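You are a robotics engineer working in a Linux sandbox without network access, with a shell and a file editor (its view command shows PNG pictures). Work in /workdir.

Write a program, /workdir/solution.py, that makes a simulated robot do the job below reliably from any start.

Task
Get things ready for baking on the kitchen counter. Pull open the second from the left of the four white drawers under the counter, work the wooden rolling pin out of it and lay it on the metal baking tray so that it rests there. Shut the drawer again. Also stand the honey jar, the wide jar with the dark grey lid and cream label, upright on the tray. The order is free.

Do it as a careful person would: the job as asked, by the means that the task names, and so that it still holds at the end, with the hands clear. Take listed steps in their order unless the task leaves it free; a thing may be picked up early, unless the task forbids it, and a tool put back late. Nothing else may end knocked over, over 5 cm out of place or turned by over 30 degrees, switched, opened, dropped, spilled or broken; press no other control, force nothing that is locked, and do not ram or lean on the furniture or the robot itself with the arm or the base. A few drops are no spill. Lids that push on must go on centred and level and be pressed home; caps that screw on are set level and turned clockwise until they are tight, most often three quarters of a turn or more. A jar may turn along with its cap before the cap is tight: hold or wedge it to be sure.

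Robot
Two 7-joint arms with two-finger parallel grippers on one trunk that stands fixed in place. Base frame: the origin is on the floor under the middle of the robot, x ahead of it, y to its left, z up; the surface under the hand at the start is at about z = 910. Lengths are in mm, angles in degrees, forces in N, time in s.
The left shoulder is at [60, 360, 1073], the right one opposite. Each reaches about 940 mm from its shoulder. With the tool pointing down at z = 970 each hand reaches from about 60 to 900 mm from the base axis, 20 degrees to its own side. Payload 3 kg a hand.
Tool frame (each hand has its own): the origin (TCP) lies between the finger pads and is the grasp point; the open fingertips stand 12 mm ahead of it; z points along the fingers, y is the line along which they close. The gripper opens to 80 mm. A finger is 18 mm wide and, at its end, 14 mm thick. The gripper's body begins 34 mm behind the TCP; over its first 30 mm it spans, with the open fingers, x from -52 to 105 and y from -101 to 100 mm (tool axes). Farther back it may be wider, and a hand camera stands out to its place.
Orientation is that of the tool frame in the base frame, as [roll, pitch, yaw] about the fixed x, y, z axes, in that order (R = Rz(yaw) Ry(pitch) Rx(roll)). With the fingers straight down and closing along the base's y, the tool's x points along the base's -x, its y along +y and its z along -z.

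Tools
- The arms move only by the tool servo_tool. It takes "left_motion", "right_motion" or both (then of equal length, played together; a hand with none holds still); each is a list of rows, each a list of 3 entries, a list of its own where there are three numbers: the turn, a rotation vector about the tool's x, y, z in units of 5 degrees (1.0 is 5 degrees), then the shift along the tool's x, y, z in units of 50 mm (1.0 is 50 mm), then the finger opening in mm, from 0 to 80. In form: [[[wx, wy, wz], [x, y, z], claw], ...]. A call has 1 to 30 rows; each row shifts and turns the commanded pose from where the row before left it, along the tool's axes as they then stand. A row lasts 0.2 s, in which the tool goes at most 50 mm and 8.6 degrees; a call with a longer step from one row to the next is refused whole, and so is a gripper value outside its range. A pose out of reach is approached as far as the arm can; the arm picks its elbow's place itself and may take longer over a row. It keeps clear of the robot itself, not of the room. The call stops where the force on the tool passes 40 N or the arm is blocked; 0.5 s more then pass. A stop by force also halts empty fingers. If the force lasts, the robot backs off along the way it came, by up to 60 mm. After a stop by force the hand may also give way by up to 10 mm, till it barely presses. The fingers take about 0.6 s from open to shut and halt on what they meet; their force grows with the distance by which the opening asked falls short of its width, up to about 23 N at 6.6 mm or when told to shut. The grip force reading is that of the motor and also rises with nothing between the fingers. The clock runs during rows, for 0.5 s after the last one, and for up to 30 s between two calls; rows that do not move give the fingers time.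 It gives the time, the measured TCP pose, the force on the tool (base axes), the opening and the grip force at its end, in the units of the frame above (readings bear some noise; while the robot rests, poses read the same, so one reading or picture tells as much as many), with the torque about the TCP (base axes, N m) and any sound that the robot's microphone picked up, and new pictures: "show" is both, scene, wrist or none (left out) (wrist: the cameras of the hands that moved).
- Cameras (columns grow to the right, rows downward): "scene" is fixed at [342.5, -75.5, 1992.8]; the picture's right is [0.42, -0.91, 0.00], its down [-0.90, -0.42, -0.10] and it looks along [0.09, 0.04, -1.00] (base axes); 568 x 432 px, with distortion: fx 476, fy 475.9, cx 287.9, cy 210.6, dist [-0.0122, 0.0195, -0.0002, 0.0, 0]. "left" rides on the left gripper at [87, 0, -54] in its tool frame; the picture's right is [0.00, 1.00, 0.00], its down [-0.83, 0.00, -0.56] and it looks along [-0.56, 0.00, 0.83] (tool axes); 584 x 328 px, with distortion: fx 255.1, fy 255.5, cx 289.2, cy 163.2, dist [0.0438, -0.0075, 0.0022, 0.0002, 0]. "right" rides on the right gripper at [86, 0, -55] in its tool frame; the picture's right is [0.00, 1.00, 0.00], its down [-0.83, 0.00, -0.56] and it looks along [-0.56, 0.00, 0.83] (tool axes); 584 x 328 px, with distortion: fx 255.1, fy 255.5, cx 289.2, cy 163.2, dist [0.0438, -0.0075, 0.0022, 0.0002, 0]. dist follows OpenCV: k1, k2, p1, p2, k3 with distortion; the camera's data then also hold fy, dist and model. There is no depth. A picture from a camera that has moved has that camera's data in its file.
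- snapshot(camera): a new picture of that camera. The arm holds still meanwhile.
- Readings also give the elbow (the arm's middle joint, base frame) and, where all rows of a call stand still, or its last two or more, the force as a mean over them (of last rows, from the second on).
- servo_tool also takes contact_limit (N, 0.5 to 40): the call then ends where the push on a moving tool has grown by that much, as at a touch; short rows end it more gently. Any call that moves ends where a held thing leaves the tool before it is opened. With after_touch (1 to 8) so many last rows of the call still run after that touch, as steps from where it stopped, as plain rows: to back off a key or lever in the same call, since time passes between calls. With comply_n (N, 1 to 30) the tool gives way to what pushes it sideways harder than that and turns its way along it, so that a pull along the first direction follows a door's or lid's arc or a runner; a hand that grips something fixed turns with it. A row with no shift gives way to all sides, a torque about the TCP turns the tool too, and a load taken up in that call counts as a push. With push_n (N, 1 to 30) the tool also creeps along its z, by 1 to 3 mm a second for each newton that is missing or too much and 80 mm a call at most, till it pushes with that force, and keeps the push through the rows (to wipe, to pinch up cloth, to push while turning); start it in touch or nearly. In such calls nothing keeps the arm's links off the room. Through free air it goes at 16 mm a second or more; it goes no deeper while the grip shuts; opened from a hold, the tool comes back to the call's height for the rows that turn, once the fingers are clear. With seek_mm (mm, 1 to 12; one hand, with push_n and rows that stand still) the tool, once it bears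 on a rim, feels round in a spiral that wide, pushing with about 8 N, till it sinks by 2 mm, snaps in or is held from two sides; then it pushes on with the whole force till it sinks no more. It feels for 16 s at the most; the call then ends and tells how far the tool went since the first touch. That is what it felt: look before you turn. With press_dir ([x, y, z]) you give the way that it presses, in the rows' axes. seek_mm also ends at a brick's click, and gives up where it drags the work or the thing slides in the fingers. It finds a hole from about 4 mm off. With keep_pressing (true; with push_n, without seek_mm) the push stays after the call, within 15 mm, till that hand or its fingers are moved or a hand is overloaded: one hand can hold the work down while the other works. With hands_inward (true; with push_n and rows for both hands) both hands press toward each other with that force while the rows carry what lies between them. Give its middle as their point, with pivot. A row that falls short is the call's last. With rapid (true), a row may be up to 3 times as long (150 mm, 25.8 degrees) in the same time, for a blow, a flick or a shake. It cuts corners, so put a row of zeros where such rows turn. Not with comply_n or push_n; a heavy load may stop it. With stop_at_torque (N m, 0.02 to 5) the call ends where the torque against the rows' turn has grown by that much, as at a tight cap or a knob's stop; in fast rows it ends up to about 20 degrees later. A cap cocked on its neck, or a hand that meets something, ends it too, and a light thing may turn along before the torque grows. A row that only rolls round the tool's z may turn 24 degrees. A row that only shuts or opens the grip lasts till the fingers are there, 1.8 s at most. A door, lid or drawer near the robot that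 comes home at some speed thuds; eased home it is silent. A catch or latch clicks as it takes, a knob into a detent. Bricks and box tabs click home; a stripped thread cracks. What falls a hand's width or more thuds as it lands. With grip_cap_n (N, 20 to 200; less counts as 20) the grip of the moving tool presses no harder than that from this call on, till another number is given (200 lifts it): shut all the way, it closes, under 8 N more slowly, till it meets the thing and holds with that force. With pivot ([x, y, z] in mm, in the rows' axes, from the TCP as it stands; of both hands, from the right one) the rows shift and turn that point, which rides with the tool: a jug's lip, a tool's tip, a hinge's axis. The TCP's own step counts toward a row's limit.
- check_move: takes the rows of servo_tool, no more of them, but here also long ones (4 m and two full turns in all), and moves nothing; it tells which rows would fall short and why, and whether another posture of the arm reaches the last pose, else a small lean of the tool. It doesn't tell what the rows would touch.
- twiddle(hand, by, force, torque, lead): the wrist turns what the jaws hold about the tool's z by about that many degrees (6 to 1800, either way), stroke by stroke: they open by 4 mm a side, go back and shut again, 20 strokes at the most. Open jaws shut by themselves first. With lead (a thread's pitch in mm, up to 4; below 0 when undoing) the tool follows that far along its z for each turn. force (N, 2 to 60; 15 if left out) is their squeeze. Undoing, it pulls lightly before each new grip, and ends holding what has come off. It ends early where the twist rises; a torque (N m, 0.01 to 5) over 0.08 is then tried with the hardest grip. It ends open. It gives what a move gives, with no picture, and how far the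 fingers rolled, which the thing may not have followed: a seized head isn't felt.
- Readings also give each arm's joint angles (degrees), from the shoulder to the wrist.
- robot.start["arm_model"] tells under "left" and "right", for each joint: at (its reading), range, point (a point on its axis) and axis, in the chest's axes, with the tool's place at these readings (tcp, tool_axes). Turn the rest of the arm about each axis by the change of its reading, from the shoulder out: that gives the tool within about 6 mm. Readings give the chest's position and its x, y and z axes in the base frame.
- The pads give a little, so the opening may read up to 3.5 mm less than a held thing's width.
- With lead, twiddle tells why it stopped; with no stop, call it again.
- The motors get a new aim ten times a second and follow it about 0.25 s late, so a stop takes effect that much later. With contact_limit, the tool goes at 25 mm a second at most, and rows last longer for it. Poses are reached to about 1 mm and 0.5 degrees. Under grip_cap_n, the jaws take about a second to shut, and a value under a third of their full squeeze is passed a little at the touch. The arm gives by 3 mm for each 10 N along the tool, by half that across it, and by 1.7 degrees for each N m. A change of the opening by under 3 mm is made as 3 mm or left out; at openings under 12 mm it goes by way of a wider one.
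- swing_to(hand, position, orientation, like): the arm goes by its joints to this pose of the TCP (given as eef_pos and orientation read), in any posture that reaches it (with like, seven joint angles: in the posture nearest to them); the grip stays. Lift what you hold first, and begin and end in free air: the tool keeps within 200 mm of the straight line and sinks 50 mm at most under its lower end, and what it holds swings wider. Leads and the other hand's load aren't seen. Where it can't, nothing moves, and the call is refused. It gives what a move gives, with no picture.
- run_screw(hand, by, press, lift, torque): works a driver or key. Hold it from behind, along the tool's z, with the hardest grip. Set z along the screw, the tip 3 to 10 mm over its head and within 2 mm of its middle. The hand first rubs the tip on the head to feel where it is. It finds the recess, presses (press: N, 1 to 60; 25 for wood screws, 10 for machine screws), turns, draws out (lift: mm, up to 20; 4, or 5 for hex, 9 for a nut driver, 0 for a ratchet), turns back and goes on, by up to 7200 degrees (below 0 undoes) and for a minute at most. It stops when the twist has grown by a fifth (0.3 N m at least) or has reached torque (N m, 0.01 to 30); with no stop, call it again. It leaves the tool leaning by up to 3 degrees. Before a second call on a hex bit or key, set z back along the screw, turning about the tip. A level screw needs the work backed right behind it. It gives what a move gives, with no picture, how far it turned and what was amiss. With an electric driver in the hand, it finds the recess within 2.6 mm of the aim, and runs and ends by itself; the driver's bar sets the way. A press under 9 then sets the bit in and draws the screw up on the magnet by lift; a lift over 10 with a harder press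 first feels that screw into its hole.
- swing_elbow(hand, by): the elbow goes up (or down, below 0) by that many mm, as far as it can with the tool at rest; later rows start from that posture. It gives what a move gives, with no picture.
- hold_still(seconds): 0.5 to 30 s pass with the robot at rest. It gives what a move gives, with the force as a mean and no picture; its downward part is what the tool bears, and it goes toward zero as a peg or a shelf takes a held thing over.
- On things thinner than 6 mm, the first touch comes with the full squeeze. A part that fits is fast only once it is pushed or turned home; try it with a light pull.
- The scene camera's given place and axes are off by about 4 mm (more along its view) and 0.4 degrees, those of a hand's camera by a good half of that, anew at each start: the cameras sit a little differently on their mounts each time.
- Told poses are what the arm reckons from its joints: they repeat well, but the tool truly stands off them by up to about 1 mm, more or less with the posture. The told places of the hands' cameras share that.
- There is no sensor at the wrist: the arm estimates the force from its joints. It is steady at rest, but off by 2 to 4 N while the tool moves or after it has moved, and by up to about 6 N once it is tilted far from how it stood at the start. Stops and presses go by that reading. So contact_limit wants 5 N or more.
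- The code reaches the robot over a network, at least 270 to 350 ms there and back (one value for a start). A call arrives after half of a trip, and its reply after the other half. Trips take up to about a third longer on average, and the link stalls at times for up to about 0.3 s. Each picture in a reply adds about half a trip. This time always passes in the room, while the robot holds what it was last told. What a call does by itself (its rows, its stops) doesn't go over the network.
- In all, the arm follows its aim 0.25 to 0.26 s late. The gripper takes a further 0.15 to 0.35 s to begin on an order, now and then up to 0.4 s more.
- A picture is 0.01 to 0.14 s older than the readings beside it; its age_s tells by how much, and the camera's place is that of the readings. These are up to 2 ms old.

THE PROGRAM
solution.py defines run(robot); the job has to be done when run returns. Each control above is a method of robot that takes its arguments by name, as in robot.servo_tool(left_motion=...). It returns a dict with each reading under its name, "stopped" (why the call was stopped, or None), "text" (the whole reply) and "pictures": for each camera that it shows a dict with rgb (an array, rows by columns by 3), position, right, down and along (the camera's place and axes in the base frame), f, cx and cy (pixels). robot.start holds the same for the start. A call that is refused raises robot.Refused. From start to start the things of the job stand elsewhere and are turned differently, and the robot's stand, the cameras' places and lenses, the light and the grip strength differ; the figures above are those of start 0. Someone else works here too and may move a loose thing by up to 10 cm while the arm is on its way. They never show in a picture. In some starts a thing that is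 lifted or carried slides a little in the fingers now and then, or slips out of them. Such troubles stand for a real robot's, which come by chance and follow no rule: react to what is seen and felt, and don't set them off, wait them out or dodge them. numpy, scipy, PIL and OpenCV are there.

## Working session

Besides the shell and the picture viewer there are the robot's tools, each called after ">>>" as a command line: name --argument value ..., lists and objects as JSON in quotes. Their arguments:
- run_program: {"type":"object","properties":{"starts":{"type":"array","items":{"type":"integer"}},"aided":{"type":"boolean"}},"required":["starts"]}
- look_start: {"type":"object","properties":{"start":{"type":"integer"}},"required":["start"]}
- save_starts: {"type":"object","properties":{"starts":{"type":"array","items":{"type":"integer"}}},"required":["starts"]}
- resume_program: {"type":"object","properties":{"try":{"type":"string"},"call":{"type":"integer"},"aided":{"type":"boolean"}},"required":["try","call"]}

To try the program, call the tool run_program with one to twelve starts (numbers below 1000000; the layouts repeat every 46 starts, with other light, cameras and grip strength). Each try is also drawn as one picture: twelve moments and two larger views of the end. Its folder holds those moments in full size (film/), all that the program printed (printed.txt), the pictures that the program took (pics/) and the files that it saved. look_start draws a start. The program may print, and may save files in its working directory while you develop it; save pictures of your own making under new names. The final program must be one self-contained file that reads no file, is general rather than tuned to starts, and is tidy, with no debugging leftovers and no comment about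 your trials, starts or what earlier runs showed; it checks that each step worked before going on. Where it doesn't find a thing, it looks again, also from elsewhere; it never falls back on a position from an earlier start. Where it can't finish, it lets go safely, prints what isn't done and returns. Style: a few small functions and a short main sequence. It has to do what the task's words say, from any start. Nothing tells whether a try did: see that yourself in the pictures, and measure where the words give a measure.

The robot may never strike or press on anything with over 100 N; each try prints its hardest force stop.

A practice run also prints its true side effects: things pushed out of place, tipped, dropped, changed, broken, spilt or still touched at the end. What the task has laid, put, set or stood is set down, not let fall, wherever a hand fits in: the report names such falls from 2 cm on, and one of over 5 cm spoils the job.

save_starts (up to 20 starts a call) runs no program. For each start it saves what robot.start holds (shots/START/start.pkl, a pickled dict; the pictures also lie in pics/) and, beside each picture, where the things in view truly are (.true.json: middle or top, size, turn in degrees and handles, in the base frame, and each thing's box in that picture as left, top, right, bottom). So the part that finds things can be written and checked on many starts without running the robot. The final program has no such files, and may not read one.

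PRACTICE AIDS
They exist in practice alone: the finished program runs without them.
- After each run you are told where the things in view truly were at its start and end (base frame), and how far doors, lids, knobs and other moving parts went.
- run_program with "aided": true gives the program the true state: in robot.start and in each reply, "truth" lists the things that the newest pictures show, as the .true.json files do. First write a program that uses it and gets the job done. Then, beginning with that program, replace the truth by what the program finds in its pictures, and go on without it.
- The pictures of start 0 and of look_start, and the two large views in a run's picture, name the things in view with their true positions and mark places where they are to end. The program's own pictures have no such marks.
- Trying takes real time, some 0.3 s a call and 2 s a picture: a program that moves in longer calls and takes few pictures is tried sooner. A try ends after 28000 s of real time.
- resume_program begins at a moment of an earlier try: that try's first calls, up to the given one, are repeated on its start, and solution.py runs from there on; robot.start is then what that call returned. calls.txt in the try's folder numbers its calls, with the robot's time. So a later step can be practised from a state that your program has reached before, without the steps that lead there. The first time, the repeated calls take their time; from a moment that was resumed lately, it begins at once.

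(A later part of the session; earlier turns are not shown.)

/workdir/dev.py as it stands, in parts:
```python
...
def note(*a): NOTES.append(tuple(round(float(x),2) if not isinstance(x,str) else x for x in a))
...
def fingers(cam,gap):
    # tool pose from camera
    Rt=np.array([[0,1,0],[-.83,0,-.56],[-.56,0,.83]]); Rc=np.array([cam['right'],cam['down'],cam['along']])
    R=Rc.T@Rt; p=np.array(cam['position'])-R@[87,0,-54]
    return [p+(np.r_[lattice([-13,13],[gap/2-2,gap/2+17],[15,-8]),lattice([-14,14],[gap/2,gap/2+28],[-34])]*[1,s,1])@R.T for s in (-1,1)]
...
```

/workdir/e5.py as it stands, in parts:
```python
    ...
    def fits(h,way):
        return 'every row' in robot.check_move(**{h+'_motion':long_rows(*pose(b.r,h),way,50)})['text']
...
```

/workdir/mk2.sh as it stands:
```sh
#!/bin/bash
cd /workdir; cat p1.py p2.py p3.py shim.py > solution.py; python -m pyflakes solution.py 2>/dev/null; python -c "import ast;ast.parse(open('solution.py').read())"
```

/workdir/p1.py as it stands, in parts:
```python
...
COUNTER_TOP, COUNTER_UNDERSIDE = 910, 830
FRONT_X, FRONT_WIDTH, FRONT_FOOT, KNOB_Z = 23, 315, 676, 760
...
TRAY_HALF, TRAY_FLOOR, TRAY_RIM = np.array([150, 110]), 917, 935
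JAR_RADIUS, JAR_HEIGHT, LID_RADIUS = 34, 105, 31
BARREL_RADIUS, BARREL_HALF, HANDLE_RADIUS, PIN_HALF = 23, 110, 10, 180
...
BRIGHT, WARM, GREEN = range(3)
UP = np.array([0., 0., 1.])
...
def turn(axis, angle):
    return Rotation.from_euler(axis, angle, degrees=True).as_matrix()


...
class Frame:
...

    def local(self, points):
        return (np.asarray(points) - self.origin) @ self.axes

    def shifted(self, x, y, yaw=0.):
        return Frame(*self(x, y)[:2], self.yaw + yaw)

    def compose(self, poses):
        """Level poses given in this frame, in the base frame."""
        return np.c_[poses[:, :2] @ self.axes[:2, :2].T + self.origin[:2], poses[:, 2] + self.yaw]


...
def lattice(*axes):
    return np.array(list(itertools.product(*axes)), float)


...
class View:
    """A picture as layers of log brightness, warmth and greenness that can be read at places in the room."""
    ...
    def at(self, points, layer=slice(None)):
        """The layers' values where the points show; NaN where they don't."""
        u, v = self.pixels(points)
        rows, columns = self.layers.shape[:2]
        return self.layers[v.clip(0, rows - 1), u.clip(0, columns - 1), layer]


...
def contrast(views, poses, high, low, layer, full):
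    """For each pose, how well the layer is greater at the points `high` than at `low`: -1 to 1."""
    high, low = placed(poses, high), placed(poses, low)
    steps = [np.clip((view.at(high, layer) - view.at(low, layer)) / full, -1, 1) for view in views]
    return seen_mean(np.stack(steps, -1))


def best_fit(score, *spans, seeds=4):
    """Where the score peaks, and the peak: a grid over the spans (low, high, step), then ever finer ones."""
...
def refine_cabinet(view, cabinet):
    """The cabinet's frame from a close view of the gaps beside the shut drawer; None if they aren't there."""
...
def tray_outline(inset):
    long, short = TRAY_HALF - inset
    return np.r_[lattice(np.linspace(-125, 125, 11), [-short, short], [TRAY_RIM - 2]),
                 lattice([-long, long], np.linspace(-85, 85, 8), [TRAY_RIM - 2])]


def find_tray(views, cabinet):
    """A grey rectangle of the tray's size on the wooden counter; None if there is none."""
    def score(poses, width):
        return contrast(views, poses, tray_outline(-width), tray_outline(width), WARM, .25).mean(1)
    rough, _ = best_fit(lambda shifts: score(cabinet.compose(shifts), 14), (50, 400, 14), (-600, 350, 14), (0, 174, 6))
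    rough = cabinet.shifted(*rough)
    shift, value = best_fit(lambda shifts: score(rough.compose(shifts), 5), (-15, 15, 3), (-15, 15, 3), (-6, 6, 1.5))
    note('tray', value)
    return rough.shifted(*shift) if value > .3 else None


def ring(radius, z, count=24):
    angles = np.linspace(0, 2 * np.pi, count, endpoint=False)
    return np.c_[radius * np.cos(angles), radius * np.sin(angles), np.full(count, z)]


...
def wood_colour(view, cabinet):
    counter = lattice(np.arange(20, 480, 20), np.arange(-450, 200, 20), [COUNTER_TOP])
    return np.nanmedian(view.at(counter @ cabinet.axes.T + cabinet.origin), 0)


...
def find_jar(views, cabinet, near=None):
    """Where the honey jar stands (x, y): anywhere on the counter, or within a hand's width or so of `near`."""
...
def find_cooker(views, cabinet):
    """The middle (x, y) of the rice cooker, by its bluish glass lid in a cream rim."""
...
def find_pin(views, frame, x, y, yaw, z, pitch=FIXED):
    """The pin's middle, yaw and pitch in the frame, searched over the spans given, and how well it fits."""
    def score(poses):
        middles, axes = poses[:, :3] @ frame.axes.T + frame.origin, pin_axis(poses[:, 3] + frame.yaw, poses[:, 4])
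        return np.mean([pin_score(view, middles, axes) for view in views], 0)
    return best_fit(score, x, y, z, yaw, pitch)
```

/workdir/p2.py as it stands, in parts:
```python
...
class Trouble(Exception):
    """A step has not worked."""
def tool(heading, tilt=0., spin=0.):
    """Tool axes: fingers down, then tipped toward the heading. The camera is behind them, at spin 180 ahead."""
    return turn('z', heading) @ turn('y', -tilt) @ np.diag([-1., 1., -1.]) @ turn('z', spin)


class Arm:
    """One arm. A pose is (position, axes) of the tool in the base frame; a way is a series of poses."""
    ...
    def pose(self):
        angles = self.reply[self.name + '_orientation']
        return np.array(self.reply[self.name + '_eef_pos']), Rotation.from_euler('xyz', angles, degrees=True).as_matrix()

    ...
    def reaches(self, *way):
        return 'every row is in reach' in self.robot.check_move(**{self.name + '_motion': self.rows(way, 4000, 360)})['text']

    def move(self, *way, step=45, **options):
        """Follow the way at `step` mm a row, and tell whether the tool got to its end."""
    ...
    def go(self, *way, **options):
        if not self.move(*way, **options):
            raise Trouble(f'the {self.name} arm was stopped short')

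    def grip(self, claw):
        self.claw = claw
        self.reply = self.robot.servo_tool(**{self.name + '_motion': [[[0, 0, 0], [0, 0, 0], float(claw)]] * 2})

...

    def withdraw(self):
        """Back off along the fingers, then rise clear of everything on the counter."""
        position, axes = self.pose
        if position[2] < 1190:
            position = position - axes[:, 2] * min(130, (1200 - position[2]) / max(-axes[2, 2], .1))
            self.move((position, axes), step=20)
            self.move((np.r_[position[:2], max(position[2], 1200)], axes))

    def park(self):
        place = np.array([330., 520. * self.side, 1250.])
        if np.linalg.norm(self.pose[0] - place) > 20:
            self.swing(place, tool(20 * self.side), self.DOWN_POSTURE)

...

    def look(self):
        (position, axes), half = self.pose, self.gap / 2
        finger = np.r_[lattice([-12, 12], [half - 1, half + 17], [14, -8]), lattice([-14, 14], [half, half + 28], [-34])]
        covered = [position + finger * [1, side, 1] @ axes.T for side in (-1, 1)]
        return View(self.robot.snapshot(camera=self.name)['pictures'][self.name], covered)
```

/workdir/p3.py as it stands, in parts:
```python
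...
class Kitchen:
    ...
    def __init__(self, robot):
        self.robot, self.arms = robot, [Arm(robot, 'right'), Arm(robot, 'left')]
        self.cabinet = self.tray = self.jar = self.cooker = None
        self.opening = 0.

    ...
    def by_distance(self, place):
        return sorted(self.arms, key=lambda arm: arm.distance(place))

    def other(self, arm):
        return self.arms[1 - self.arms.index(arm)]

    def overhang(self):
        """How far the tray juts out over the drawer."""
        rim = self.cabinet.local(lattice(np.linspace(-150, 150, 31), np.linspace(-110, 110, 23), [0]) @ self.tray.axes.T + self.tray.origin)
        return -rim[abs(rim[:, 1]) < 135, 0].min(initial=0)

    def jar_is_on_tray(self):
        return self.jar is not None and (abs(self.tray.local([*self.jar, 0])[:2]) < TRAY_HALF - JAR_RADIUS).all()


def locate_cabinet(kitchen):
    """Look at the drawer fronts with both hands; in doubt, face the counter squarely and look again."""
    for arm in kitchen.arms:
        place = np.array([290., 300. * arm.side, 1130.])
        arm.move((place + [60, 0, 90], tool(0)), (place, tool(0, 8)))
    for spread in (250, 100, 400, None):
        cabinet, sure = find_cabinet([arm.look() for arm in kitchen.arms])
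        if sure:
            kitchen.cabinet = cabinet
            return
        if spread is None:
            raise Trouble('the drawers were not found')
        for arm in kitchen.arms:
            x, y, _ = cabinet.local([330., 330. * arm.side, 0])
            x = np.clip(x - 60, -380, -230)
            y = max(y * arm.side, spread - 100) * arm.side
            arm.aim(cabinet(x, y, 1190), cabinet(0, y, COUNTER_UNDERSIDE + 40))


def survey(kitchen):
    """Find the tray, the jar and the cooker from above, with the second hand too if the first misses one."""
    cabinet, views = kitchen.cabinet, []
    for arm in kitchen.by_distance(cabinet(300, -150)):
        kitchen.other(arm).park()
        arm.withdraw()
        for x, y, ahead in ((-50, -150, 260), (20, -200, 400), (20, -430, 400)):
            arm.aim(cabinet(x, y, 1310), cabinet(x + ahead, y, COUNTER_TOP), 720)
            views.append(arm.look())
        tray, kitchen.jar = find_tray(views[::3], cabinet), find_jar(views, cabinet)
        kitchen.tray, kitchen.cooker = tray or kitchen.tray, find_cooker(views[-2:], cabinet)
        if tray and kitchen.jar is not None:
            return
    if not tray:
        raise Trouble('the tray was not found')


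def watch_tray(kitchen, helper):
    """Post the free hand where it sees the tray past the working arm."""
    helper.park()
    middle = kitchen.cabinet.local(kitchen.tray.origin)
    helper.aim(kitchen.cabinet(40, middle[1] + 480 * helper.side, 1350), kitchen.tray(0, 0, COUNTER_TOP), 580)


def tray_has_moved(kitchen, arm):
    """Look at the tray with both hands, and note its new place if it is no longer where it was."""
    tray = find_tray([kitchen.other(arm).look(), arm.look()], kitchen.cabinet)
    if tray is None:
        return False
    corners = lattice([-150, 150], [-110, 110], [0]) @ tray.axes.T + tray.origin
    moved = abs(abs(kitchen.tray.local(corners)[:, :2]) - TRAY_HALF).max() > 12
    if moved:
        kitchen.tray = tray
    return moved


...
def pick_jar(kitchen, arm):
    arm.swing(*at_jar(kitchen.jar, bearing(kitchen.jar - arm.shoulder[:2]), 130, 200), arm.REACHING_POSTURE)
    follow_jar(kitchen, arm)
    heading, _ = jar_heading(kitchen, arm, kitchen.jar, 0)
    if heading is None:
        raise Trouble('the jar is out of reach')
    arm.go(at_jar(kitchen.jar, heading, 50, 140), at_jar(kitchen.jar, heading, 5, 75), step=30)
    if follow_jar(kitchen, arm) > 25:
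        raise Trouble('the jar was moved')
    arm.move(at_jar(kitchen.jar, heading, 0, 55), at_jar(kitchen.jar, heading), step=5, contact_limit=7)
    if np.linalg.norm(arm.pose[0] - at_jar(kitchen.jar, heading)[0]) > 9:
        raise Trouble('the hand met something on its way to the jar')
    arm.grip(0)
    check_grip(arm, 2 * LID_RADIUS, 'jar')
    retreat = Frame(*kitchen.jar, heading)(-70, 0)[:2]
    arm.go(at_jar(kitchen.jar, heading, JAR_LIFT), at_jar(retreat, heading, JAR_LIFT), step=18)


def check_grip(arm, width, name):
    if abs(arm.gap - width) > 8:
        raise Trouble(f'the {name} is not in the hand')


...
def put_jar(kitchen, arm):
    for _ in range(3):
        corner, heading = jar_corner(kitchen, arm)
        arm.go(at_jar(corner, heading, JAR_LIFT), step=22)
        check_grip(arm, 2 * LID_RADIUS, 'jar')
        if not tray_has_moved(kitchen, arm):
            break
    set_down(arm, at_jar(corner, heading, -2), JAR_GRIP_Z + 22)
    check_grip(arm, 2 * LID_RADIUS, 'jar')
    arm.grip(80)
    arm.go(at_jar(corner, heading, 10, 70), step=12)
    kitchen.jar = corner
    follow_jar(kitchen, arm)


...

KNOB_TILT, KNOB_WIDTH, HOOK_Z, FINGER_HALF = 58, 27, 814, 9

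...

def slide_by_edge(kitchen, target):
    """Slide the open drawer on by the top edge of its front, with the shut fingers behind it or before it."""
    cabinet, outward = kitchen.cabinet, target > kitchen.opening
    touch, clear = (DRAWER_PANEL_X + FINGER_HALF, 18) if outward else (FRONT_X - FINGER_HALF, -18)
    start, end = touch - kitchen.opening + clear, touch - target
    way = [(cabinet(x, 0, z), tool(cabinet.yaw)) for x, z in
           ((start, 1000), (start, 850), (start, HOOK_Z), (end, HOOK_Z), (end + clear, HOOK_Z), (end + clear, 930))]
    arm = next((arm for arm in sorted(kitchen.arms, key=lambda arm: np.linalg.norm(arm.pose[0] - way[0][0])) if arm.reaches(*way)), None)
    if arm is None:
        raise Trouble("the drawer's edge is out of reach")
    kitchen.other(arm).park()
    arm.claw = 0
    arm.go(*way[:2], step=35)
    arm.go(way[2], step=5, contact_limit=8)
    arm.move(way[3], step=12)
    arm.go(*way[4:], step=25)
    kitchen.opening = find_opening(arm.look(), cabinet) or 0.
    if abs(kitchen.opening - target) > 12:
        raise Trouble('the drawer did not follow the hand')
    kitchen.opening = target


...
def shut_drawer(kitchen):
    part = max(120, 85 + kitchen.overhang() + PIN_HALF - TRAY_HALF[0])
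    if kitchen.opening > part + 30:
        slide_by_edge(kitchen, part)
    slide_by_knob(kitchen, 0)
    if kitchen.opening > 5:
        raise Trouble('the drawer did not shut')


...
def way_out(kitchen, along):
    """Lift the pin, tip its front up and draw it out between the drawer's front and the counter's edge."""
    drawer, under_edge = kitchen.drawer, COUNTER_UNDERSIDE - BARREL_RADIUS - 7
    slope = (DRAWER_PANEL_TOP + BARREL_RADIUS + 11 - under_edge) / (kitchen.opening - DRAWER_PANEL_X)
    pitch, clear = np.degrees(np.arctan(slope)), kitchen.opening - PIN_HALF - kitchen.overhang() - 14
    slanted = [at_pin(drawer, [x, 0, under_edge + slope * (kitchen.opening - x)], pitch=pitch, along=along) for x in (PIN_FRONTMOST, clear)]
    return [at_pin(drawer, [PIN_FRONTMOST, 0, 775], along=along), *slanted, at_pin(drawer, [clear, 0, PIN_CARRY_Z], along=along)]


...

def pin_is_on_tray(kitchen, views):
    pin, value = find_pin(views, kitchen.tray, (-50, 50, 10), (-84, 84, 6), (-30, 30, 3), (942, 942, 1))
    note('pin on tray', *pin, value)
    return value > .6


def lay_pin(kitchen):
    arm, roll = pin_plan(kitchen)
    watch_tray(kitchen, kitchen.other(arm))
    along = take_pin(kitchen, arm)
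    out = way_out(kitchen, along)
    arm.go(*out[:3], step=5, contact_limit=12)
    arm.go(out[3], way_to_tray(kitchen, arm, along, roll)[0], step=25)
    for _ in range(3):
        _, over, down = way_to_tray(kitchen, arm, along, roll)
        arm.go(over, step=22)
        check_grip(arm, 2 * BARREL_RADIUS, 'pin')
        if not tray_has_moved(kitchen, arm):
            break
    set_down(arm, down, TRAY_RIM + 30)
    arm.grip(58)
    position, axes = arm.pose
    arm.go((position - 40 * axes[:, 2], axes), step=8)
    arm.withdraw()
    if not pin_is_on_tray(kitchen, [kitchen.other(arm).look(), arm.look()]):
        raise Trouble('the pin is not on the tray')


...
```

View /workdir/v/t.png

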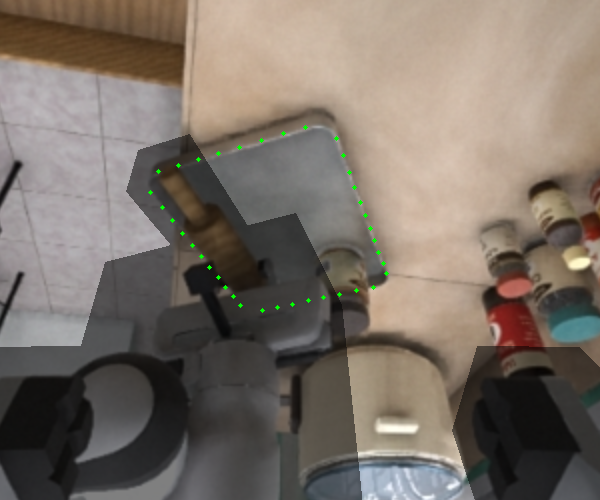

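```bash
cd /workdir && python - <<'EOF'
s=open('p1.py').read()
a=s.index('def find_tray'); b=s.index('def ring(')
s=s[:a]+'''def tray_score(views, poses, width):
    """A grey rectangle of the tray's size on the wooden counter."""
    return contrast(views, poses, tray_outline(-width), tray_outline(width), WARM, .25).mean(1)


def refine_tray(views, rough, scope):
    spans = (-scope, scope, scope / 5), (-scope, scope, scope / 5), (-.4 * scope, .4 * scope, scope / 10)
    shift, value = best_fit(lambda shifts: tray_score(views, rough.compose(shifts), 5), *spans)
    return rough.shifted(*shift), value


def find_tray(views, cabinet):
    """The tray's frame, and how well it fits."""
    rough, _ = best_fit(lambda shifts: tray_score(views, cabinet.compose(shifts), 14), (50, 400, 14), (-600, 350, 14), (0, 174, 6))
    return refine_tray(views, cabinet.shifted(*rough), 15)


'''+s[b:]
open('p1.py','w').write(s)

s=open('p2.py').read()
a=s.index('    def withdraw(self)'); b=s.index('    def park(self)')
s=s[:a]+s[b:]
s=s.replace("if np.linalg.norm(self.pose[0] - place) > 20:","if np.linalg.norm(self.pose[0] - place) > 20 and self.pose[0][2] > 1100:")
a=s.index('    def look(self)')
s=s[:a]+'''    def boxes(self, *corners):
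        position, axes = self.pose
        return [position + box @ axes.T for box in corners]

    def look(self, covered=()):
        """A view from the hand, leaving out its own fingers and the boxes given."""
        half = self.gap / 2
        finger = np.r_[lattice([-12, 12], [half - 1, half + 17], [14, -8]), lattice([-14, 14], [half, half + 28], [-34])]
        return View(self.robot.snapshot(camera=self.name)['pictures'][self.name], [*self.boxes(finger, finger * [1, -1, 1]), *covered])
'''
open('p2.py','w').write(s)

s=open('p3.py').read()
def rep(old,new,n=1):
    global s
    assert s.count(old)>=1,old
    s=s.replace(old,new)
def between(x,y,new):
    global s
    a=s.index(x); b=s.index(y,a); s=s[:a]+new+s[b:]
rep("self.cabinet = self.tray = self.jar = self.cooker = None","self.cabinet = self.tray = self.jar = self.pin = self.cooker = None")
between("    def overhang(self)","    def jar_is_on_tray",'''    def overhang(self, half_width=135):
        """How far the tray, or the pin on it, juts out over the drawer's middle."""
        points = self.tray.spread(lattice(np.linspace(-150, 150, 31), np.linspace(-110, 110, 23), [0]))
        if self.pin:
            points = np.r_[points, self.pin.spread(lattice(np.linspace(-PIN_HALF, PIN_HALF, 37), [-20, 20], [0]))]
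        x, y, _ = self.cabinet.local(points).T
        return -x[abs(y) < half_width].min(initial=0)

''')
between("def locate_cabinet","def locate_cabinet",'''def withdraw(kitchen, arm):
    """Bring the hand up into free air: in front of the counter if it is below its top, else back along the fingers."""
    (position, axes), cabinet = arm.pose, kitchen.cabinet
    if position[2] < COUNTER_TOP:
        x, y, z = cabinet.local(position)
        x = min(x, -75 - .7 * kitchen.overhang()) if axes[2, 2] > -.85 else x
        arm.move((cabinet(x, y, z + 45), axes), step=12)
        arm.move((cabinet(x, y, 1140), tool(cabinet.yaw)), step=30)
    elif position[2] < 1120:
        position = position - 110 * axes[:, 2]
        arm.move((position, axes), (np.r_[position[:2], 1200], axes), step=25)


''')
rep("        arm.withdraw()\n        for x, y, ahead","        for x, y, ahead")
between("        tray, kitchen.jar = find_tray","def watch_tray",'''        (kitchen.tray, fit), kitchen.jar = find_tray(views[::3], cabinet), find_jar(views, cabinet)
        note('tray', fit)
        kitchen.cooker = find_cooker(views[-2:], cabinet)
        if fit > .5 and kitchen.jar is not None:
            return
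    if fit < .4:
        raise Trouble('the tray was not found')


''')
between("def tray_has_moved","# -----",'''def tray_has_moved(kitchen, arm, load):
    """Look at the tray with the free hand, and note its new place if it is no longer where it was."""
    views = [kitchen.other(arm).look(arm.boxes(lattice([-55, 110], [-105, 105], [-30, -260]), lattice([-load, load], [-28, 28], [-28, 28])))]
    (tray, fit), (_, former_fit) = find_tray(views, kitchen.cabinet), refine_tray(views, kitchen.tray, 5)
    note('tray', fit, former_fit)
    if fit > former_fit + .1:
        kitchen.tray = tray
    return kitchen.tray is tray


''')
rep("check_grip(arm, 2 * LID_RADIUS, 'jar')","check_grip(arm, 2 * JAR_RADIUS, 'jar')")
rep("        check_grip(arm, 2 * JAR_RADIUS, 'jar')\n        if not tray_has_moved(kitchen, arm):","        check_grip(arm, 2 * JAR_RADIUS, 'jar')\n        if not tray_has_moved(kitchen, arm, JAR_RADIUS):")
rep("if not tray_has_moved(kitchen, arm):","if not tray_has_moved(kitchen, arm, PIN_HALF + 20):")
between("KNOB_TILT, KNOB_WIDTH","def slide_by_edge",'''KNOB_WIDTH, HOOK_Z, FINGER_HALF = 27, 814, 9


def knob_way(kitchen, opening, lean):
    """The way from above the counter's edge down to the knob; under the edge the hand has to lie flatter."""
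    cabinet, tilt = kitchen.cabinet, np.interp(opening, (0, 60), (58, 42))
    x = min(-opening - 5, -80 - .7 * kitchen.overhang())
    places = (x, 0, 1140), (x, 0, 970), [x, 0, KNOB_Z] + 45 * turn('x', -lean) @ UP, (-opening, 0, KNOB_Z)
    return [(cabinet(*place), cabinet.axes @ turn('x', -lean * part) @ tool(0, tilt * part)) for place, part in zip(places, (0, .3, .85, 1))]


def slide_by_knob(kitchen, target):
    """Take the knob, slide the drawer to the target opening, and let go."""
    def at_knob(opening):
        return knob_way(kitchen, opening, lean)[-1]
    for arm, lean in [(arm, -size * arm.side) for size in (15, 30, 0) for arm in kitchen.by_distance(kitchen.cabinet.origin)]:
        if arm.reaches(*knob_way(kitchen, kitchen.opening, lean), at_knob(60), *knob_way(kitchen, target, lean)[::-1]):
            break
    else:
        raise Trouble('the knob is out of reach')
    note('knob', arm.name, lean)
    kitchen.other(arm).park()
    arm.claw = 56
    arm.go(*knob_way(kitchen, kitchen.opening, lean)[:3])
    if kitchen.opening == 0:
        kitchen.cabinet = refine_cabinet(arm.look(), kitchen.cabinet) or kitchen.cabinet
    arm.move(at_knob(kitchen.opening), step=5, contact_limit=8)
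    arm.grip(0)
    check_grip(arm, KNOB_WIDTH, 'knob')
    if target > 0:
        arm.move(at_knob(max(60, kitchen.opening)), at_knob(target), step=10)
    else:
        arm.move(at_knob(min(60, kitchen.opening)), at_knob(min(20, kitchen.opening)), step=10)
        arm.move(at_knob(-9), step=3, contact_limit=25)
    check_grip(arm, KNOB_WIDTH, 'knob')
    kitchen.opening = max(-kitchen.cabinet.local(arm.pose[0])[0], 0)
    arm.grip(56)
    way = knob_way(kitchen, kitchen.opening, lean)[2::-1]
    arm.move(way[0], step=15)
    arm.move(*way[1:])


''')
rep("85 + kitchen.overhang() + PIN_HALF - TRAY_HALF[0])","85 + kitchen.overhang())")
rep("    slide_by_knob(kitchen, 0)\n","    if kitchen.opening > 0:\n        slide_by_knob(kitchen, 0)\n")
rep("kitchen.opening - PIN_HALF - kitchen.overhang() - 14","kitchen.opening - PIN_HALF - kitchen.overhang(30) - 14")
between("def pin_is_on_tray","def lay_pin",'''def pin_on_tray(kitchen, views):
    """The pin's frame if the views show it lying on the tray, else None."""
    pin, value = find_pin(views, kitchen.tray, (-50, 50, 10), (-84, 84, 6), (-30, 30, 3), (942, 942, 1))
    note('pin on tray', *pin, value)
    return kitchen.tray.shifted(*pin[[0, 1, 3]]) if value > .6 else None


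''')
rep("""    arm.withdraw()
    if not pin_is_on_tray(kitchen, [kitchen.other(arm).look(), arm.look()]):""","""    withdraw(kitchen, arm)
    kitchen.pin = pin_on_tray(kitchen, [kitchen.other(arm).look(), arm.look()])
    if not kitchen.pin:""")
rep("        arm.withdraw()\n    for arm","        withdraw(kitchen, arm)\n    for arm")
open('p3.py','w').write(s)
s=open('p1.py').read()
s=s.replace('''    def local(self, points):''','''    def spread(self, points):
        return points @ self.axes.T + self.origin

    def local(self, points):''').replace("view.at(counter @ cabinet.axes.T + cabinet.origin)","view.at(cabinet.spread(counter))").replace("poses[:, :3] @ frame.axes.T + frame.origin","frame.spread(poses[:, :3])")
open('p1.py','w').write(s)
EOF
./mk2.sh; grep -n "withdraw" solution.py
```

```text
433:def withdraw(kitchen, arm):
815:    withdraw(kitchen, arm)
831:        withdraw(kitchen, arm)
```

>>> run_program --starts '[0,1,6,7,26,33]' --aided true

```text
start 0: the program ran to its end; ended at 285 s after 130 calls; force stops 3, the hardest at 57 N; side effects: rolling pin was dropped, not set down; picture: runs/011_start0/film.png
truly, at the start (base frame, mm): second counter drawer middle [671.0, 163.0, 731.0], slid to 0.0 (shut 0.0, open 370.0); baking tray middle [623.0, 52.0, 922.0], turned -44.0 degrees; jar of honey middle [864.0, -160.0, 962.0], turned 19.0 degrees; rice cooker lid middle [840.0, -440.0, 1135.0], turned -90.0 degrees; rice cooker lever middle [683.0, -462.0, 974.0], slid to -0.0 (shut 0.0, open 16.0); rice cooker pot middle [840.0, -440.0, 1033.0], turned -90.0 degrees; rice cooker middle [834.0, -441.0, 1005.0], turned -82.0 degrees; jug of lemonade middle [943.0, 290.0, 995.0], turned 110.0 degrees
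truly, at the end (base frame, mm): second counter drawer middle [593.0, 163.0, 731.0], slid to 77.7 (shut 0.0, open 370.0); rolling pin middle [468.0, 119.0, 782.0], turned -70.0 degrees; baking tray middle [627.0, 43.0, 922.0], turned -42.0 degrees; jar of honey middle [727.0, 23.0, 966.0], turned 62.0 degrees
truly, parts that move: second counter drawer slides from 0 (shut) to 370 (open) mm: 0 at the start, 0 to 293.6 on the way, 77.7 at the end; rice cooker lever slides from 0 (shut) to 16 (open) mm: -0 at the start, -0 to -0 on the way, -0 at the end; third counter drawer slides from 0 (shut) to 370 (open) mm: 0 at the start, 0 to 0 on the way, 0 at the end; first counter drawer slides from 0 (shut) to 370 (open) mm: 0 at the start, 0 to 0 on the way, 0 at the end; second counter door turns from 0 (shut) to 100 (open) degrees: 0 at the start, 0 to 0 on the way, 0 at the end
lay_pin: the left arm was stopped short
lay_pin: the pin was not found in the drawer
shut_drawer: the drawer did not shut
shut_drawer: the drawer did not shut
shut_drawer: the drawer did not shut

start 1: the program ran to its end; ended at 231 s after 122 calls; force stops 0; side effects: none; picture: runs/011_start1/film.png
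truly, at the start (base frame, mm): second counter drawer middle [748.0, 271.0, 731.0], slid to 0.0 (shut 0.0, open 370.0); baking tray middle [810.0, 75.0, 922.0], turned -49.0 degrees; jar of honey middle [916.0, 319.0, 962.0], turned 48.0 degrees; jug of lemonade middle [850.0, 554.0, 995.0], turned 155.0 degrees
truly, at the end (base frame, mm): second counter drawer middle [668.0, 191.0, 731.0], slid to 113.4 (shut 0.0, open 370.0); rolling pin middle [782.0, 37.0, 946.0], turned 41.0 degrees; baking tray middle [810.0, 75.0, 922.0], turned -49.0 degrees; jar of honey middle [788.0, 179.0, 966.0], turned 31.0 degrees; cumin jar middle [1032.0, 283.0, 955.0], turned -30.0 degrees; bottle of vanilla essence middle [990.0, 354.0, 965.0], turned -30.0 degrees; third counter drawer middle [971.0, 49.0, 731.0], slid to 0.0 (shut 0.0, open 370.0); jar of instant coffee middle [1103.0, 326.0, 972.0], turned -30.0 degrees
truly, parts that move: second counter drawer slides from 0 (shut) to 370 (open) mm: 0 at the start, 0 to 350 on the way, 113.4 at the end; third counter drawer slides from 0 (shut) to 370 (open) mm: 0 at the start, 0 to 0 on the way, 0 at the end; first counter drawer slides from 0 (shut) to 370 (open) mm: 0 at the start, 0 to 0 on the way, 0 at the end; second counter door turns from 0 (shut) to 100 (open) degrees: 0 at the start, 0 to 0 on the way, 0 at the end
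stand_jar: the left arm was stopped short
shut_drawer: the knob is out of reach
shut_drawer: the knob is out of reach
shut_drawer: the knob is out of reach

start 6: the program ran to its end; ended at 365 s after 166 calls; force stops 0; side effects: none; picture: runs/011_start6/film.png
truly, at the start (base frame, mm): second counter drawer middle [771.0, 162.0, 731.0], slid to 0.0 (shut 0.0, open 370.0); baking tray middle [740.0, 80.0, 922.0], turned 118.0 degrees; jar of honey middle [933.0, -201.0, 962.0], turned 151.0 degrees; rice cooker lever middle [783.0, -462.0, 974.0], slid to -0.0 (shut 0.0, open 16.0)
truly, at the end (base frame, mm): second counter drawer middle [771.0, 162.0, 731.0], slid to -0.0 (shut 0.0, open 370.0); rolling pin middle [701.0, 70.0, 946.0], turned 28.0 degrees; baking tray middle [740.0, 80.0, 922.0], turned 118.0 degrees; jar of honey middle [833.0, 29.0, 966.0], turned 163.0 degrees
truly, parts that move: second counter drawer slides from 0 (shut) to 370 (open) mm: 0 at the start, 0 to 354.9 on the way, -0 at the end; rice cooker lever slides from 0 (shut) to 16 (open) mm: -0 at the start, -0 to -0 on the way, -0 at the end; third counter drawer slides from 0 (shut) to 370 (open) mm: 0 at the start, 0 to 0 on the way, 0 at the end; fourth counter drawer slides from 0 (shut) to 370 (open) mm: 0 at the start, 0 to 0 on the way, 0 at the end; first counter drawer slides from 0 (shut) to 370 (open) mm: 0 at the start, 0 to 0 on the way, 0 at the end; second counter door turns from 0 (shut) to 100 (open) degrees: 0 at the start, 0 to 0 on the way, 0 at the end
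stand_jar: the right arm was stopped short
stand_jar: the jar is not where it was
stand_jar: the right arm was stopped short
open_drawer: the drawer's edge is out of reach
shut_drawer: the drawer's edge is out of reach

start 7: the program ran to its end; ended at 219 s after 97 calls; force stops 0; side effects: none; picture: runs/011_start7/film.png
truly, at the start (base frame, mm): second counter drawer middle [660.0, -430.0, 731.0], slid to 0.0 (shut 0.0, open 370.0); baking tray middle [588.0, -491.0, 922.0], turned -138.0 degrees; jar of honey middle [530.0, -802.0, 962.0], turned 152.0 degrees
truly, at the end (base frame, mm): second counter drawer middle [660.0, -430.0, 731.0], slid to -0.0 (shut 0.0, open 370.0); rolling pin middle [554.0, -464.0, 946.0], turned -48.0 degrees; baking tray middle [588.0, -491.0, 922.0], turned -138.0 degrees; jar of honey middle [697.0, -471.0, 966.0], turned -145.0 degrees
truly, parts that move: second counter drawer slides from 0 (shut) to 370 (open) mm: 0 at the start, 0 to 325.2 on the way, -0 at the end; rice cooker lever slides from 0 (shut) to 16 (open) mm: -0 at the start, -0 to -0 on the way, -0 at the end; third counter drawer slides from 0 (shut) to 370 (open) mm: 0 at the start, 0 to 0 on the way, 0 at the end; first counter drawer slides from 0 (shut) to 370 (open) mm: 0 at the start, 0 to 0 on the way, 0 at the end; second counter door turns from 0 (shut) to 100 (open) degrees: 0 at the start, 0 to 0 on the way, 0 at the end

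start 26: the program ran to its end; ended at 225 s after 101 calls; force stops 0; side effects: none; picture: runs/011_start26/film.png
truly, at the start (base frame, mm): second counter drawer middle [671.0, 13.0, 731.0], slid to 0.0 (shut 0.0, open 370.0); baking tray middle [634.0, -102.0, 922.0], turned 155.0 degrees; jar of honey middle [870.0, -298.0, 962.0], turned 171.0 degrees; jug of lemonade middle [943.0, 140.0, 995.0], turned 110.0 degrees; rice cooker lever middle [683.0, -612.0, 974.0], slid to -0.0 (shut 0.0, open 16.0); cumin jar middle [880.0, -180.0, 955.0], turned -75.0 degrees; rice cooker lid middle [840.0, -590.0, 1135.0], turned -90.0 degrees; tin of peas middle [970.0, 5.0, 952.0], turned -75.0 degrees; bottle of vanilla essence middle [900.0, -100.0, 965.0], turned -75.0 degrees; third counter drawer middle [671.0, -302.0, 731.0], slid to 0.0 (shut 0.0, open 370.0); bottle of soy sauce middle [960.0, -310.0, 1027.0], turned -75.0 degrees; rice cooker pot middle [840.0, -590.0, 1033.0], turned -90.0 degrees
truly, at the end (base frame, mm): second counter drawer middle [671.0, 13.0, 731.0], slid to 0.1 (shut 0.0, open 370.0); rolling pin middle [612.0, -135.0, 946.0], turned 65.0 degrees; baking tray middle [634.0, -102.0, 922.0], turned 155.0 degrees; jar of honey middle [741.0, -87.0, 966.0], turned -171.0 degrees
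truly, parts that move: second counter drawer slides from 0 (shut) to 370 (open) mm: 0 at the start, 0 to 299.1 on the way, 0.1 at the end; rice cooker lever slides from 0 (shut) to 16 (open) mm: -0 at the start, -0 to -0 on the way, -0 at the end; third counter drawer slides from 0 (shut) to 370 (open) mm: 0 at the start, 0 to 0 on the way, 0 at the end; first counter drawer slides from 0 (shut) to 370 (open) mm: 0 at the start, 0 to 0 on the way, 0 at the end; second counter door turns from 0 (shut) to 100 (open) degrees: 0 at the start, 0 to 0 on the way, 0 at the end

start 33: the program ran to its end; ended at 287 s after 156 calls; force stops 0; side effects: none; picture: runs/011_start33/film.png
truly, at the start (base frame, mm): second counter drawer middle [660.0, -359.0, 731.0], slid to 0.0 (shut 0.0, open 370.0); baking tray middle [521.0, -380.0, 922.0], turned 140.0 degrees; jar of honey middle [567.0, -686.0, 962.0], turned 147.0 degrees; rice cooker lid middle [354.0, -905.0, 1135.0], turned -135.0 degrees; rice cooker lever middle [227.0, -810.0, 974.0], slid to -0.0 (shut 0.0, open 16.0); rice cooker pot middle [354.0, -905.0, 1033.0], turned -135.0 degrees; cumin jar middle [672.0, -643.0, 955.0], turned -120.0 degrees; rice cooker middle [349.0, -901.0, 1005.0], turned -127.0 degrees; bottle of soy sauce middle [637.0, -792.0, 1027.0], turned -120.0 degrees; jar of instant coffee middle [714.0, -714.0, 972.0], turned -120.0 degrees; bottle of vanilla essence middle [743.0, -601.0, 965.0], turned -120.0 degrees; third counter drawer middle [437.0, -582.0, 731.0], slid to 0.0 (shut 0.0, open 370.0)
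truly, at the end (base frame, mm): second counter drawer middle [576.0, -275.0, 731.0], slid to 119.5 (shut 0.0, open 370.0); rolling pin middle [845.0, -205.0, 936.0], turned -134.0 degrees; baking tray middle [525.0, -395.0, 922.0], turned 136.0 degrees; jar of honey middle [567.0, -686.0, 962.0], turned 147.0 degrees; jug of lemonade middle [942.0, -462.0, 995.0], turned 65.0 degrees; first counter drawer middle [882.0, -137.0, 731.0], slid to 0.0 (shut 0.0, open 370.0); tin of peas middle [866.0, -576.0, 952.0], turned -120.0 degrees; bottle of vanilla essence middle [743.0, -601.0, 965.0], turned -120.0 degrees; jar of annatto paste middle [817.0, -633.0, 952.0], turned -120.0 degrees
truly, parts that move: second counter drawer slides from 0 (shut) to 370 (open) mm: 0 at the start, 0 to 326.2 on the way, 119.5 at the end; rice cooker lever slides from 0 (shut) to 16 (open) mm: -0 at the start, -0 to -0 on the way, -0 at the end; third counter drawer slides from 0 (shut) to 370 (open) mm: 0 at the start, 0 to 0 on the way, 0 at the end; first counter drawer slides from 0 (shut) to 370 (open) mm: 0 at the start, 0 to 0 on the way, 0 at the end; second counter door turns from 0 (shut) to 100 (open) degrees: 0 at the start, 0 to 0 on the way, 0 at the end
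stand_jar: the hand met something on its way to the jar
stand_jar: the hand met something on its way to the jar
stand_jar: the hand met something on its way to the jar
stand_jar: the hand met something on its way to the jar
lay_pin: the right arm was stopped short
lay_pin: the tray is out of reach with the pin
shut_drawer: the knob is out of reach
shut_drawer: the knob is out of reach
shut_drawer: the knob is out of reach
```

```bash
cd /workdir && cat > lg.py <<'EOF'
import sys,re
a,b=(int(sys.argv[2]),int(sys.argv[3])) if len(sys.argv)>3 else (0,10**6)
n=0; last={}
for l in open(f'/workdir/runs/{sys.argv[1]}/log.txt'):
    if l[0].isdigit(): n=int(l.split()[0])
    if a<=n<=b:
        l=l.rstrip().replace(', ',' ').replace("'",'').replace(' None','').replace('second counter ','').replace('baking ','').replace(' of honey','').replace('rolling ','').replace('right','R').replace('left','L').replace('servo ','')
        if l[0].isdigit():
            l=re.sub(r'-?\d+\.\d+',lambda m:str(round(float(m.group()))),l)
            l=re.sub(r':\d+','',l).replace(' at its end (1 is at the shoulder)','').replace('; another posture of the arm reaches the last pose','; other').replace('the arm would meet the','meets').replace('the force on the tool changed by as much as was asked','touch').replace(' degrees','°').replace('short by ','')
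            l=re.sub(r'; the commanded pose.*','',l); l=re.sub(r'(check \w \w+) .*?(\(row|row)',r'\1 \2',l); l=l.replace('[swing ','[').replace('[grip ','[g ')
            if ' snap ' in l:
                for m in re.findall(r'\((\w+) (\[.*?)\)',l):
                    if last.get(m[0])==m[1]: l=l.replace(f' ({m[0]} {m[1]})','')
                    last[m[0]]=m[1]
        print(l[:200])
EOF
python lg.py 011_start0 50 112
```

```text
50 L see_pin_in_drawer 112 [344 164 1001] [-180 -10 -180] F [0 1 -1] gap 66
51 snap L see_pin_in_drawer (drawer [378 163 731] 293) (pin [468 179 724] 89 21) (tray [623 52 922] -45 0) (jar [723 27 966] 59 0)
52 L see_pin_in_drawer 114 [344 164 890] [180 0 -180] F [2 -1 1] gap 66
53 snap L see_pin_in_drawer
  # pin 287.5 15.72 724.0 -1.86 0.0 0.66
54 L take_pin 117 [372 178 758] [173 0 178] F [0 1 0] gap 66
55 L take_pin 120 [371 182 726] [173 0 178] F [-2 0 0] gap 66
56 L [g take_pin] 122 [372 181 726] [172 0 178] F [-2 0 0] gap 46
57 L take_pin 124 [337 164 728] [-180 0 -180] F [0 0 0] gap 46
58 L [g take_pin] 126 [337 164 728] [-180 0 -180] F [0 0 0] gap 61
59 L see_pin_in_drawer 128 [344 164 1000] [180 -10 -179] F [0 0 -3] gap 65
60 snap L see_pin_in_drawer (pin [434 173 724] 90 9)
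61 L see_pin_in_drawer 130 [343 162 890] [-180 0 -180] F [1 2 2] gap 65
62 snap L see_pin_in_drawer
  # pin 260.0 9.0 724.0 0.0 0.0 0.72
63 L take_pin 133 [373 171 759] [177 0 -180] F [0 1 -1] gap 65
64 L take_pin 136 [372 172 726] [176 0 -179] F [-1 -1 0] gap 65
65 L [g take_pin] 138 [372 172 726] [176 0 -180] F [-1 -1 1] gap 45
66 L take_pin 140 [350 164 728] [180 0 -180] F [0 1 -2] gap 45
67 L [g take_pin] 141 [350 164 729] [180 0 -180] F [0 0 -1] gap 61
68 L see_pin_in_drawer 143 [344 165 999] [-180 -10 -180] F [-1 0 -1] gap 66
69 snap L see_pin_in_drawer (drawer [377 163 731] 294) (pin [412 168 724] 90 19)
70 L see_pin_in_drawer 145 [344 163 890] [180 0 -180] F [-1 1 0] gap 66
71 snap L see_pin_in_drawer
  # pin 231.3 4.5 724.0 0.0 0.0 0.79
72 L take_pin 148 [371 167 758] [178 0 -180] F [-1 -1 -2] gap 66
73 L take_pin 151 [372 168 727] [178 0 -180] F [0 -2 0] gap 66
74 L [g take_pin] 153 [372 168 727] [178 0 -180] F [0 -2 0] gap 46
75 L take_pin 155 [379 164 728] [180 0 -180] F [0 0 0] gap 45
76 L lay_pin 162 [332 163 834] [-180 -12 -180] F [0 -1 -6] gap 45
77 L lay_pin 167 [247 163 853] [-180 -12 -180] F [1 0 -7] gap 45
78 L lay_pin 170 [359 76 992] [-180 0 135] F [-1 0 -1] gap 26 stopped in row 14 (L hand): the held thing L the tool
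lay_pin: the L arm was stopped short
79 L [g let_go] 172 [359 76 992] [-180 0 135] F [0 0 0] gap 44
80 L withdraw 175 [360 76 1200] [-180 0 135] F [0 1 -2] gap 44
81 swing R [park] 178 [330 -520 1250] [180 0 160] F [-1 0 -1] gap 80
82 swing L [park] 180 [330 520 1250] [-180 0 -160] F [-1 0 0] gap 44
  # pin plan R 0.0
84 L aim 184 [533 437 1319] [-180 14 103] F [-1 0 -1] gap 80
85 R see_pin_in_drawer 188 [340 164 999] [-180 -10 -180] F [0 0 -2] gap 66
86 snap R see_pin_in_drawer (drawer [379 163 731] 292) (pin [250 116 783] -69 82) (tray [627 43 922] -42 0) (jar [727 23 966] 62 0)
87 R see_pin_in_drawer 190 [343 164 891] [-180 0 -180] F [0 1 -1] gap 66
88 snap R see_pin_in_drawer
  # pin 210.0 89.22 724.0 0.39 0.0 0.29
lay_pin: the pin was not found in the drawer
89 R withdraw 193 [344 163 934] [-180 0 -180] F [-1 1 -1] gap 66
90 R withdraw 195 [343 164 1141] [-180 0 -180] F [-1 -1 -1] gap 66
91 swing R [park] 198 [330 -520 1250] [-180 0 160] F [-1 -1 -1] gap 66
92 swing L [park] 201 [330 520 1250] [-180 0 -160] F [-2 0 -2] gap 80
93 check L slide_by_edge row 2 3 4 (row 2: joint 2 4; 127 mm and 0°; other)
95 R slide_by_edge 210 [170 165 852] [180 0 -180] F [-1 1 -1] gap 0
96 R slide_by_edge 212 [170 163 814] [180 0 -180] F [-1 0 -1] gap 0
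97 R slide_by_edge 216 [362 164 814] [-180 0 -180] F [-3 0 -1] gap 0
98 R slide_by_edge 218 [344 165 930] [-180 0 -180] F [-1 0 -2] gap 0
99 snap R slide_by_edge (drawer [553 163 731] 118) (pin [424 117 783] -69 82)
  # opening 121.5 0.95
100 check L slide_by_knob (row 1: meets other arm; 130 mm and 7°; no clear posture reaches the last pose from here)
  # knob R 15.0
102 R slide_by_knob 223 [344 175 803] [-164 35 -171] F [0 -1 0] gap 56
103 R slide_by_knob 226 [350 164 760] [-160 40 -167] F [0 -1 0] gap 56
104 R [g slide_by_knob] 228 [350 163 760] [-160 40 -166] F [0 -4 3] gap 26
105 R slide_by_knob 230 [391 163 760] [-160 40 -166] F [-1 -1 1] gap 26 stopped in row 7 (R hand): the force on the tool passed its limit at 40 N (the readings are from after the stop)
106 R slide_by_knob 232 [392 163 760] [-159 42 -165] F [-1 -1 1] gap 26 stopped in row 6 (R hand): touch
107 R [g slide_by_knob] 234 [392 163 760] [-159 42 -165] F [0 -1 1] gap 56
108 R slide_by_knob 235 [366 175 803] [-164 35 -171] F [0 0 0] gap 56
109 R slide_by_knob 238 [365 165 1140] [180 0 -180] F [-1 0 0] gap 56
shut_drawer: the drawer did not shut
110 swing R [park] 241 [330 -520 1250] [-180 0 160] F [0 1 -1] gap 56
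  # knob L -15.0
112 L slide_by_knob 246 [362 156 800] [164 34 171] F [1 0 0] gap 56
```

View /workdir/runs/011_start0/film.png

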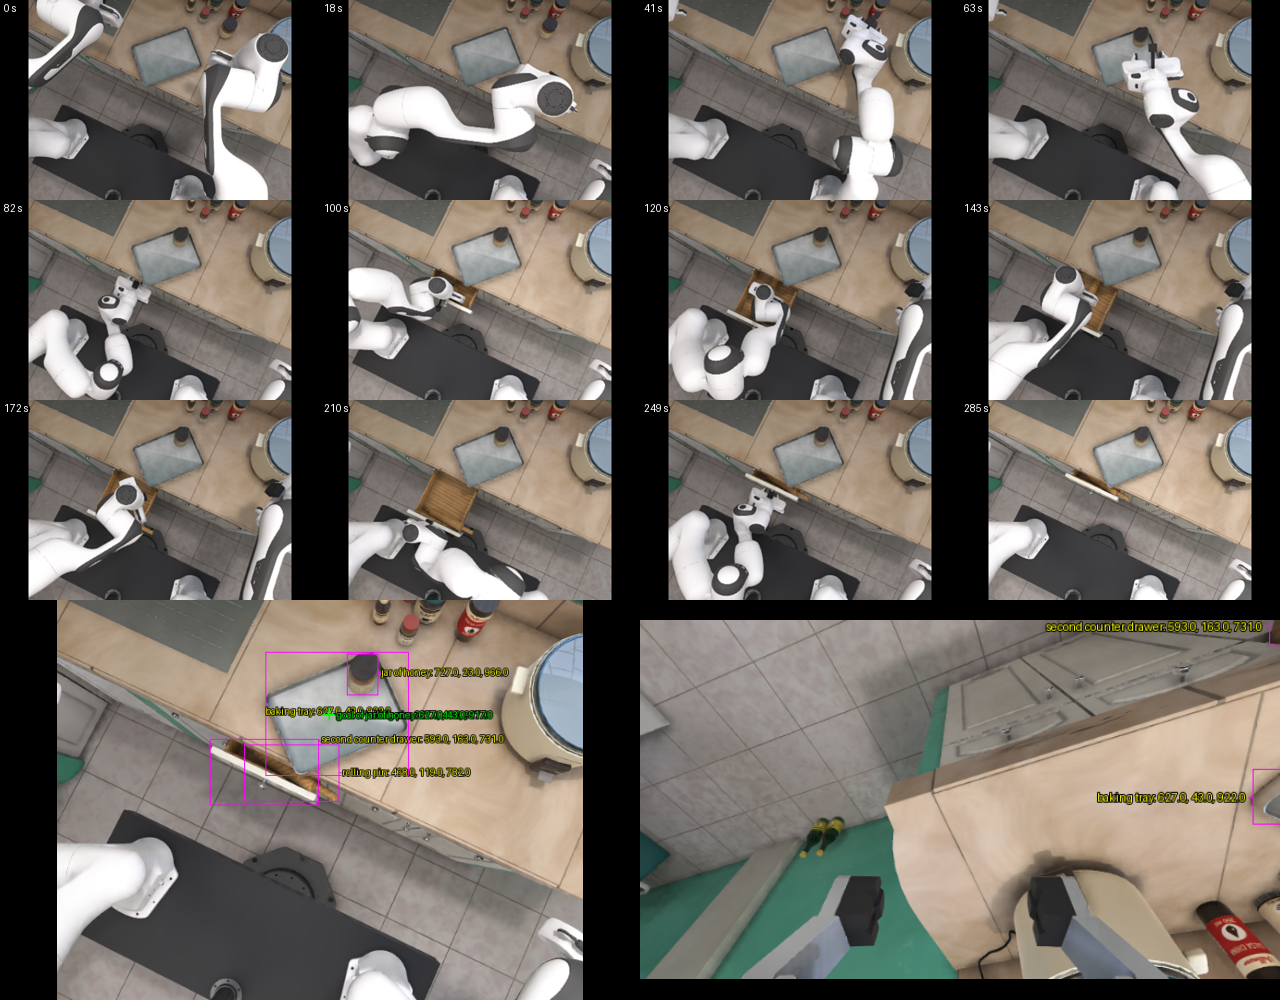

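```bash
cd /workdir && sed -n 75,79p runs/011_start0/calls.txt; grep -n "^7[678] " runs/011_start0/log.txt | cut -c1-420; cat > e7.py <<'EOF'

def run(robot):
    a = Arm(robot, 'left'); a.claw = 0
    def show():
        r = robot.snapshot(camera='left'); T = {t['name']: t for t in r['truth']}
        print(a.pose[0], a.gap, a.reply['left_contact_force'], a.reply['left_wrist_torque'], T.get('rolling pin'), T.get('baking tray', {}).get('centre'))
    show()
    p, R = a.pose
    for z, pitch in ((880, 9.6), (920, 6), (960, 2.6), (992, 0)):
        print(a.move((np.array([248, 163, z]), turn('y', pitch) @ tool(0)), step=25)); show()
    for f in (.33, .66, 1):
        print(a.move((np.array([248 + 111 * f, 163 - 87 * f, 992]), tool(-45 * f)), step=25)); show()
EOF
cat p1.py p2.py e7.py > solution.py
```

```text
75 154.7 s servo_tool
76 162.3 s servo_tool
77 166.8 s servo_tool
78 170.4 s servo_tool
79 172.1 s servo_tool
88:76 servo left lay_pin:803 162.3 [332.4, 163.4, 833.7] [-179.7, -12.5, -179.8] F [0.2, -1.0, -5.5] gap 45.3  
89:77 servo left lay_pin:803 166.8 [246.8, 163.3, 852.6] [-179.7, -12.5, -179.8] F [1.0, -0.1, -6.9] gap 45.3  
90:78 servo left lay_pin:804 170.4 [358.7, 76.4, 992.1] [-180.0, -0.4, 135.0] F [-1.0, -0.1, -0.9] gap 25.8 stopped in row 14 (left hand): the held thing left the tool; the commanded pose is now the measured one 
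```

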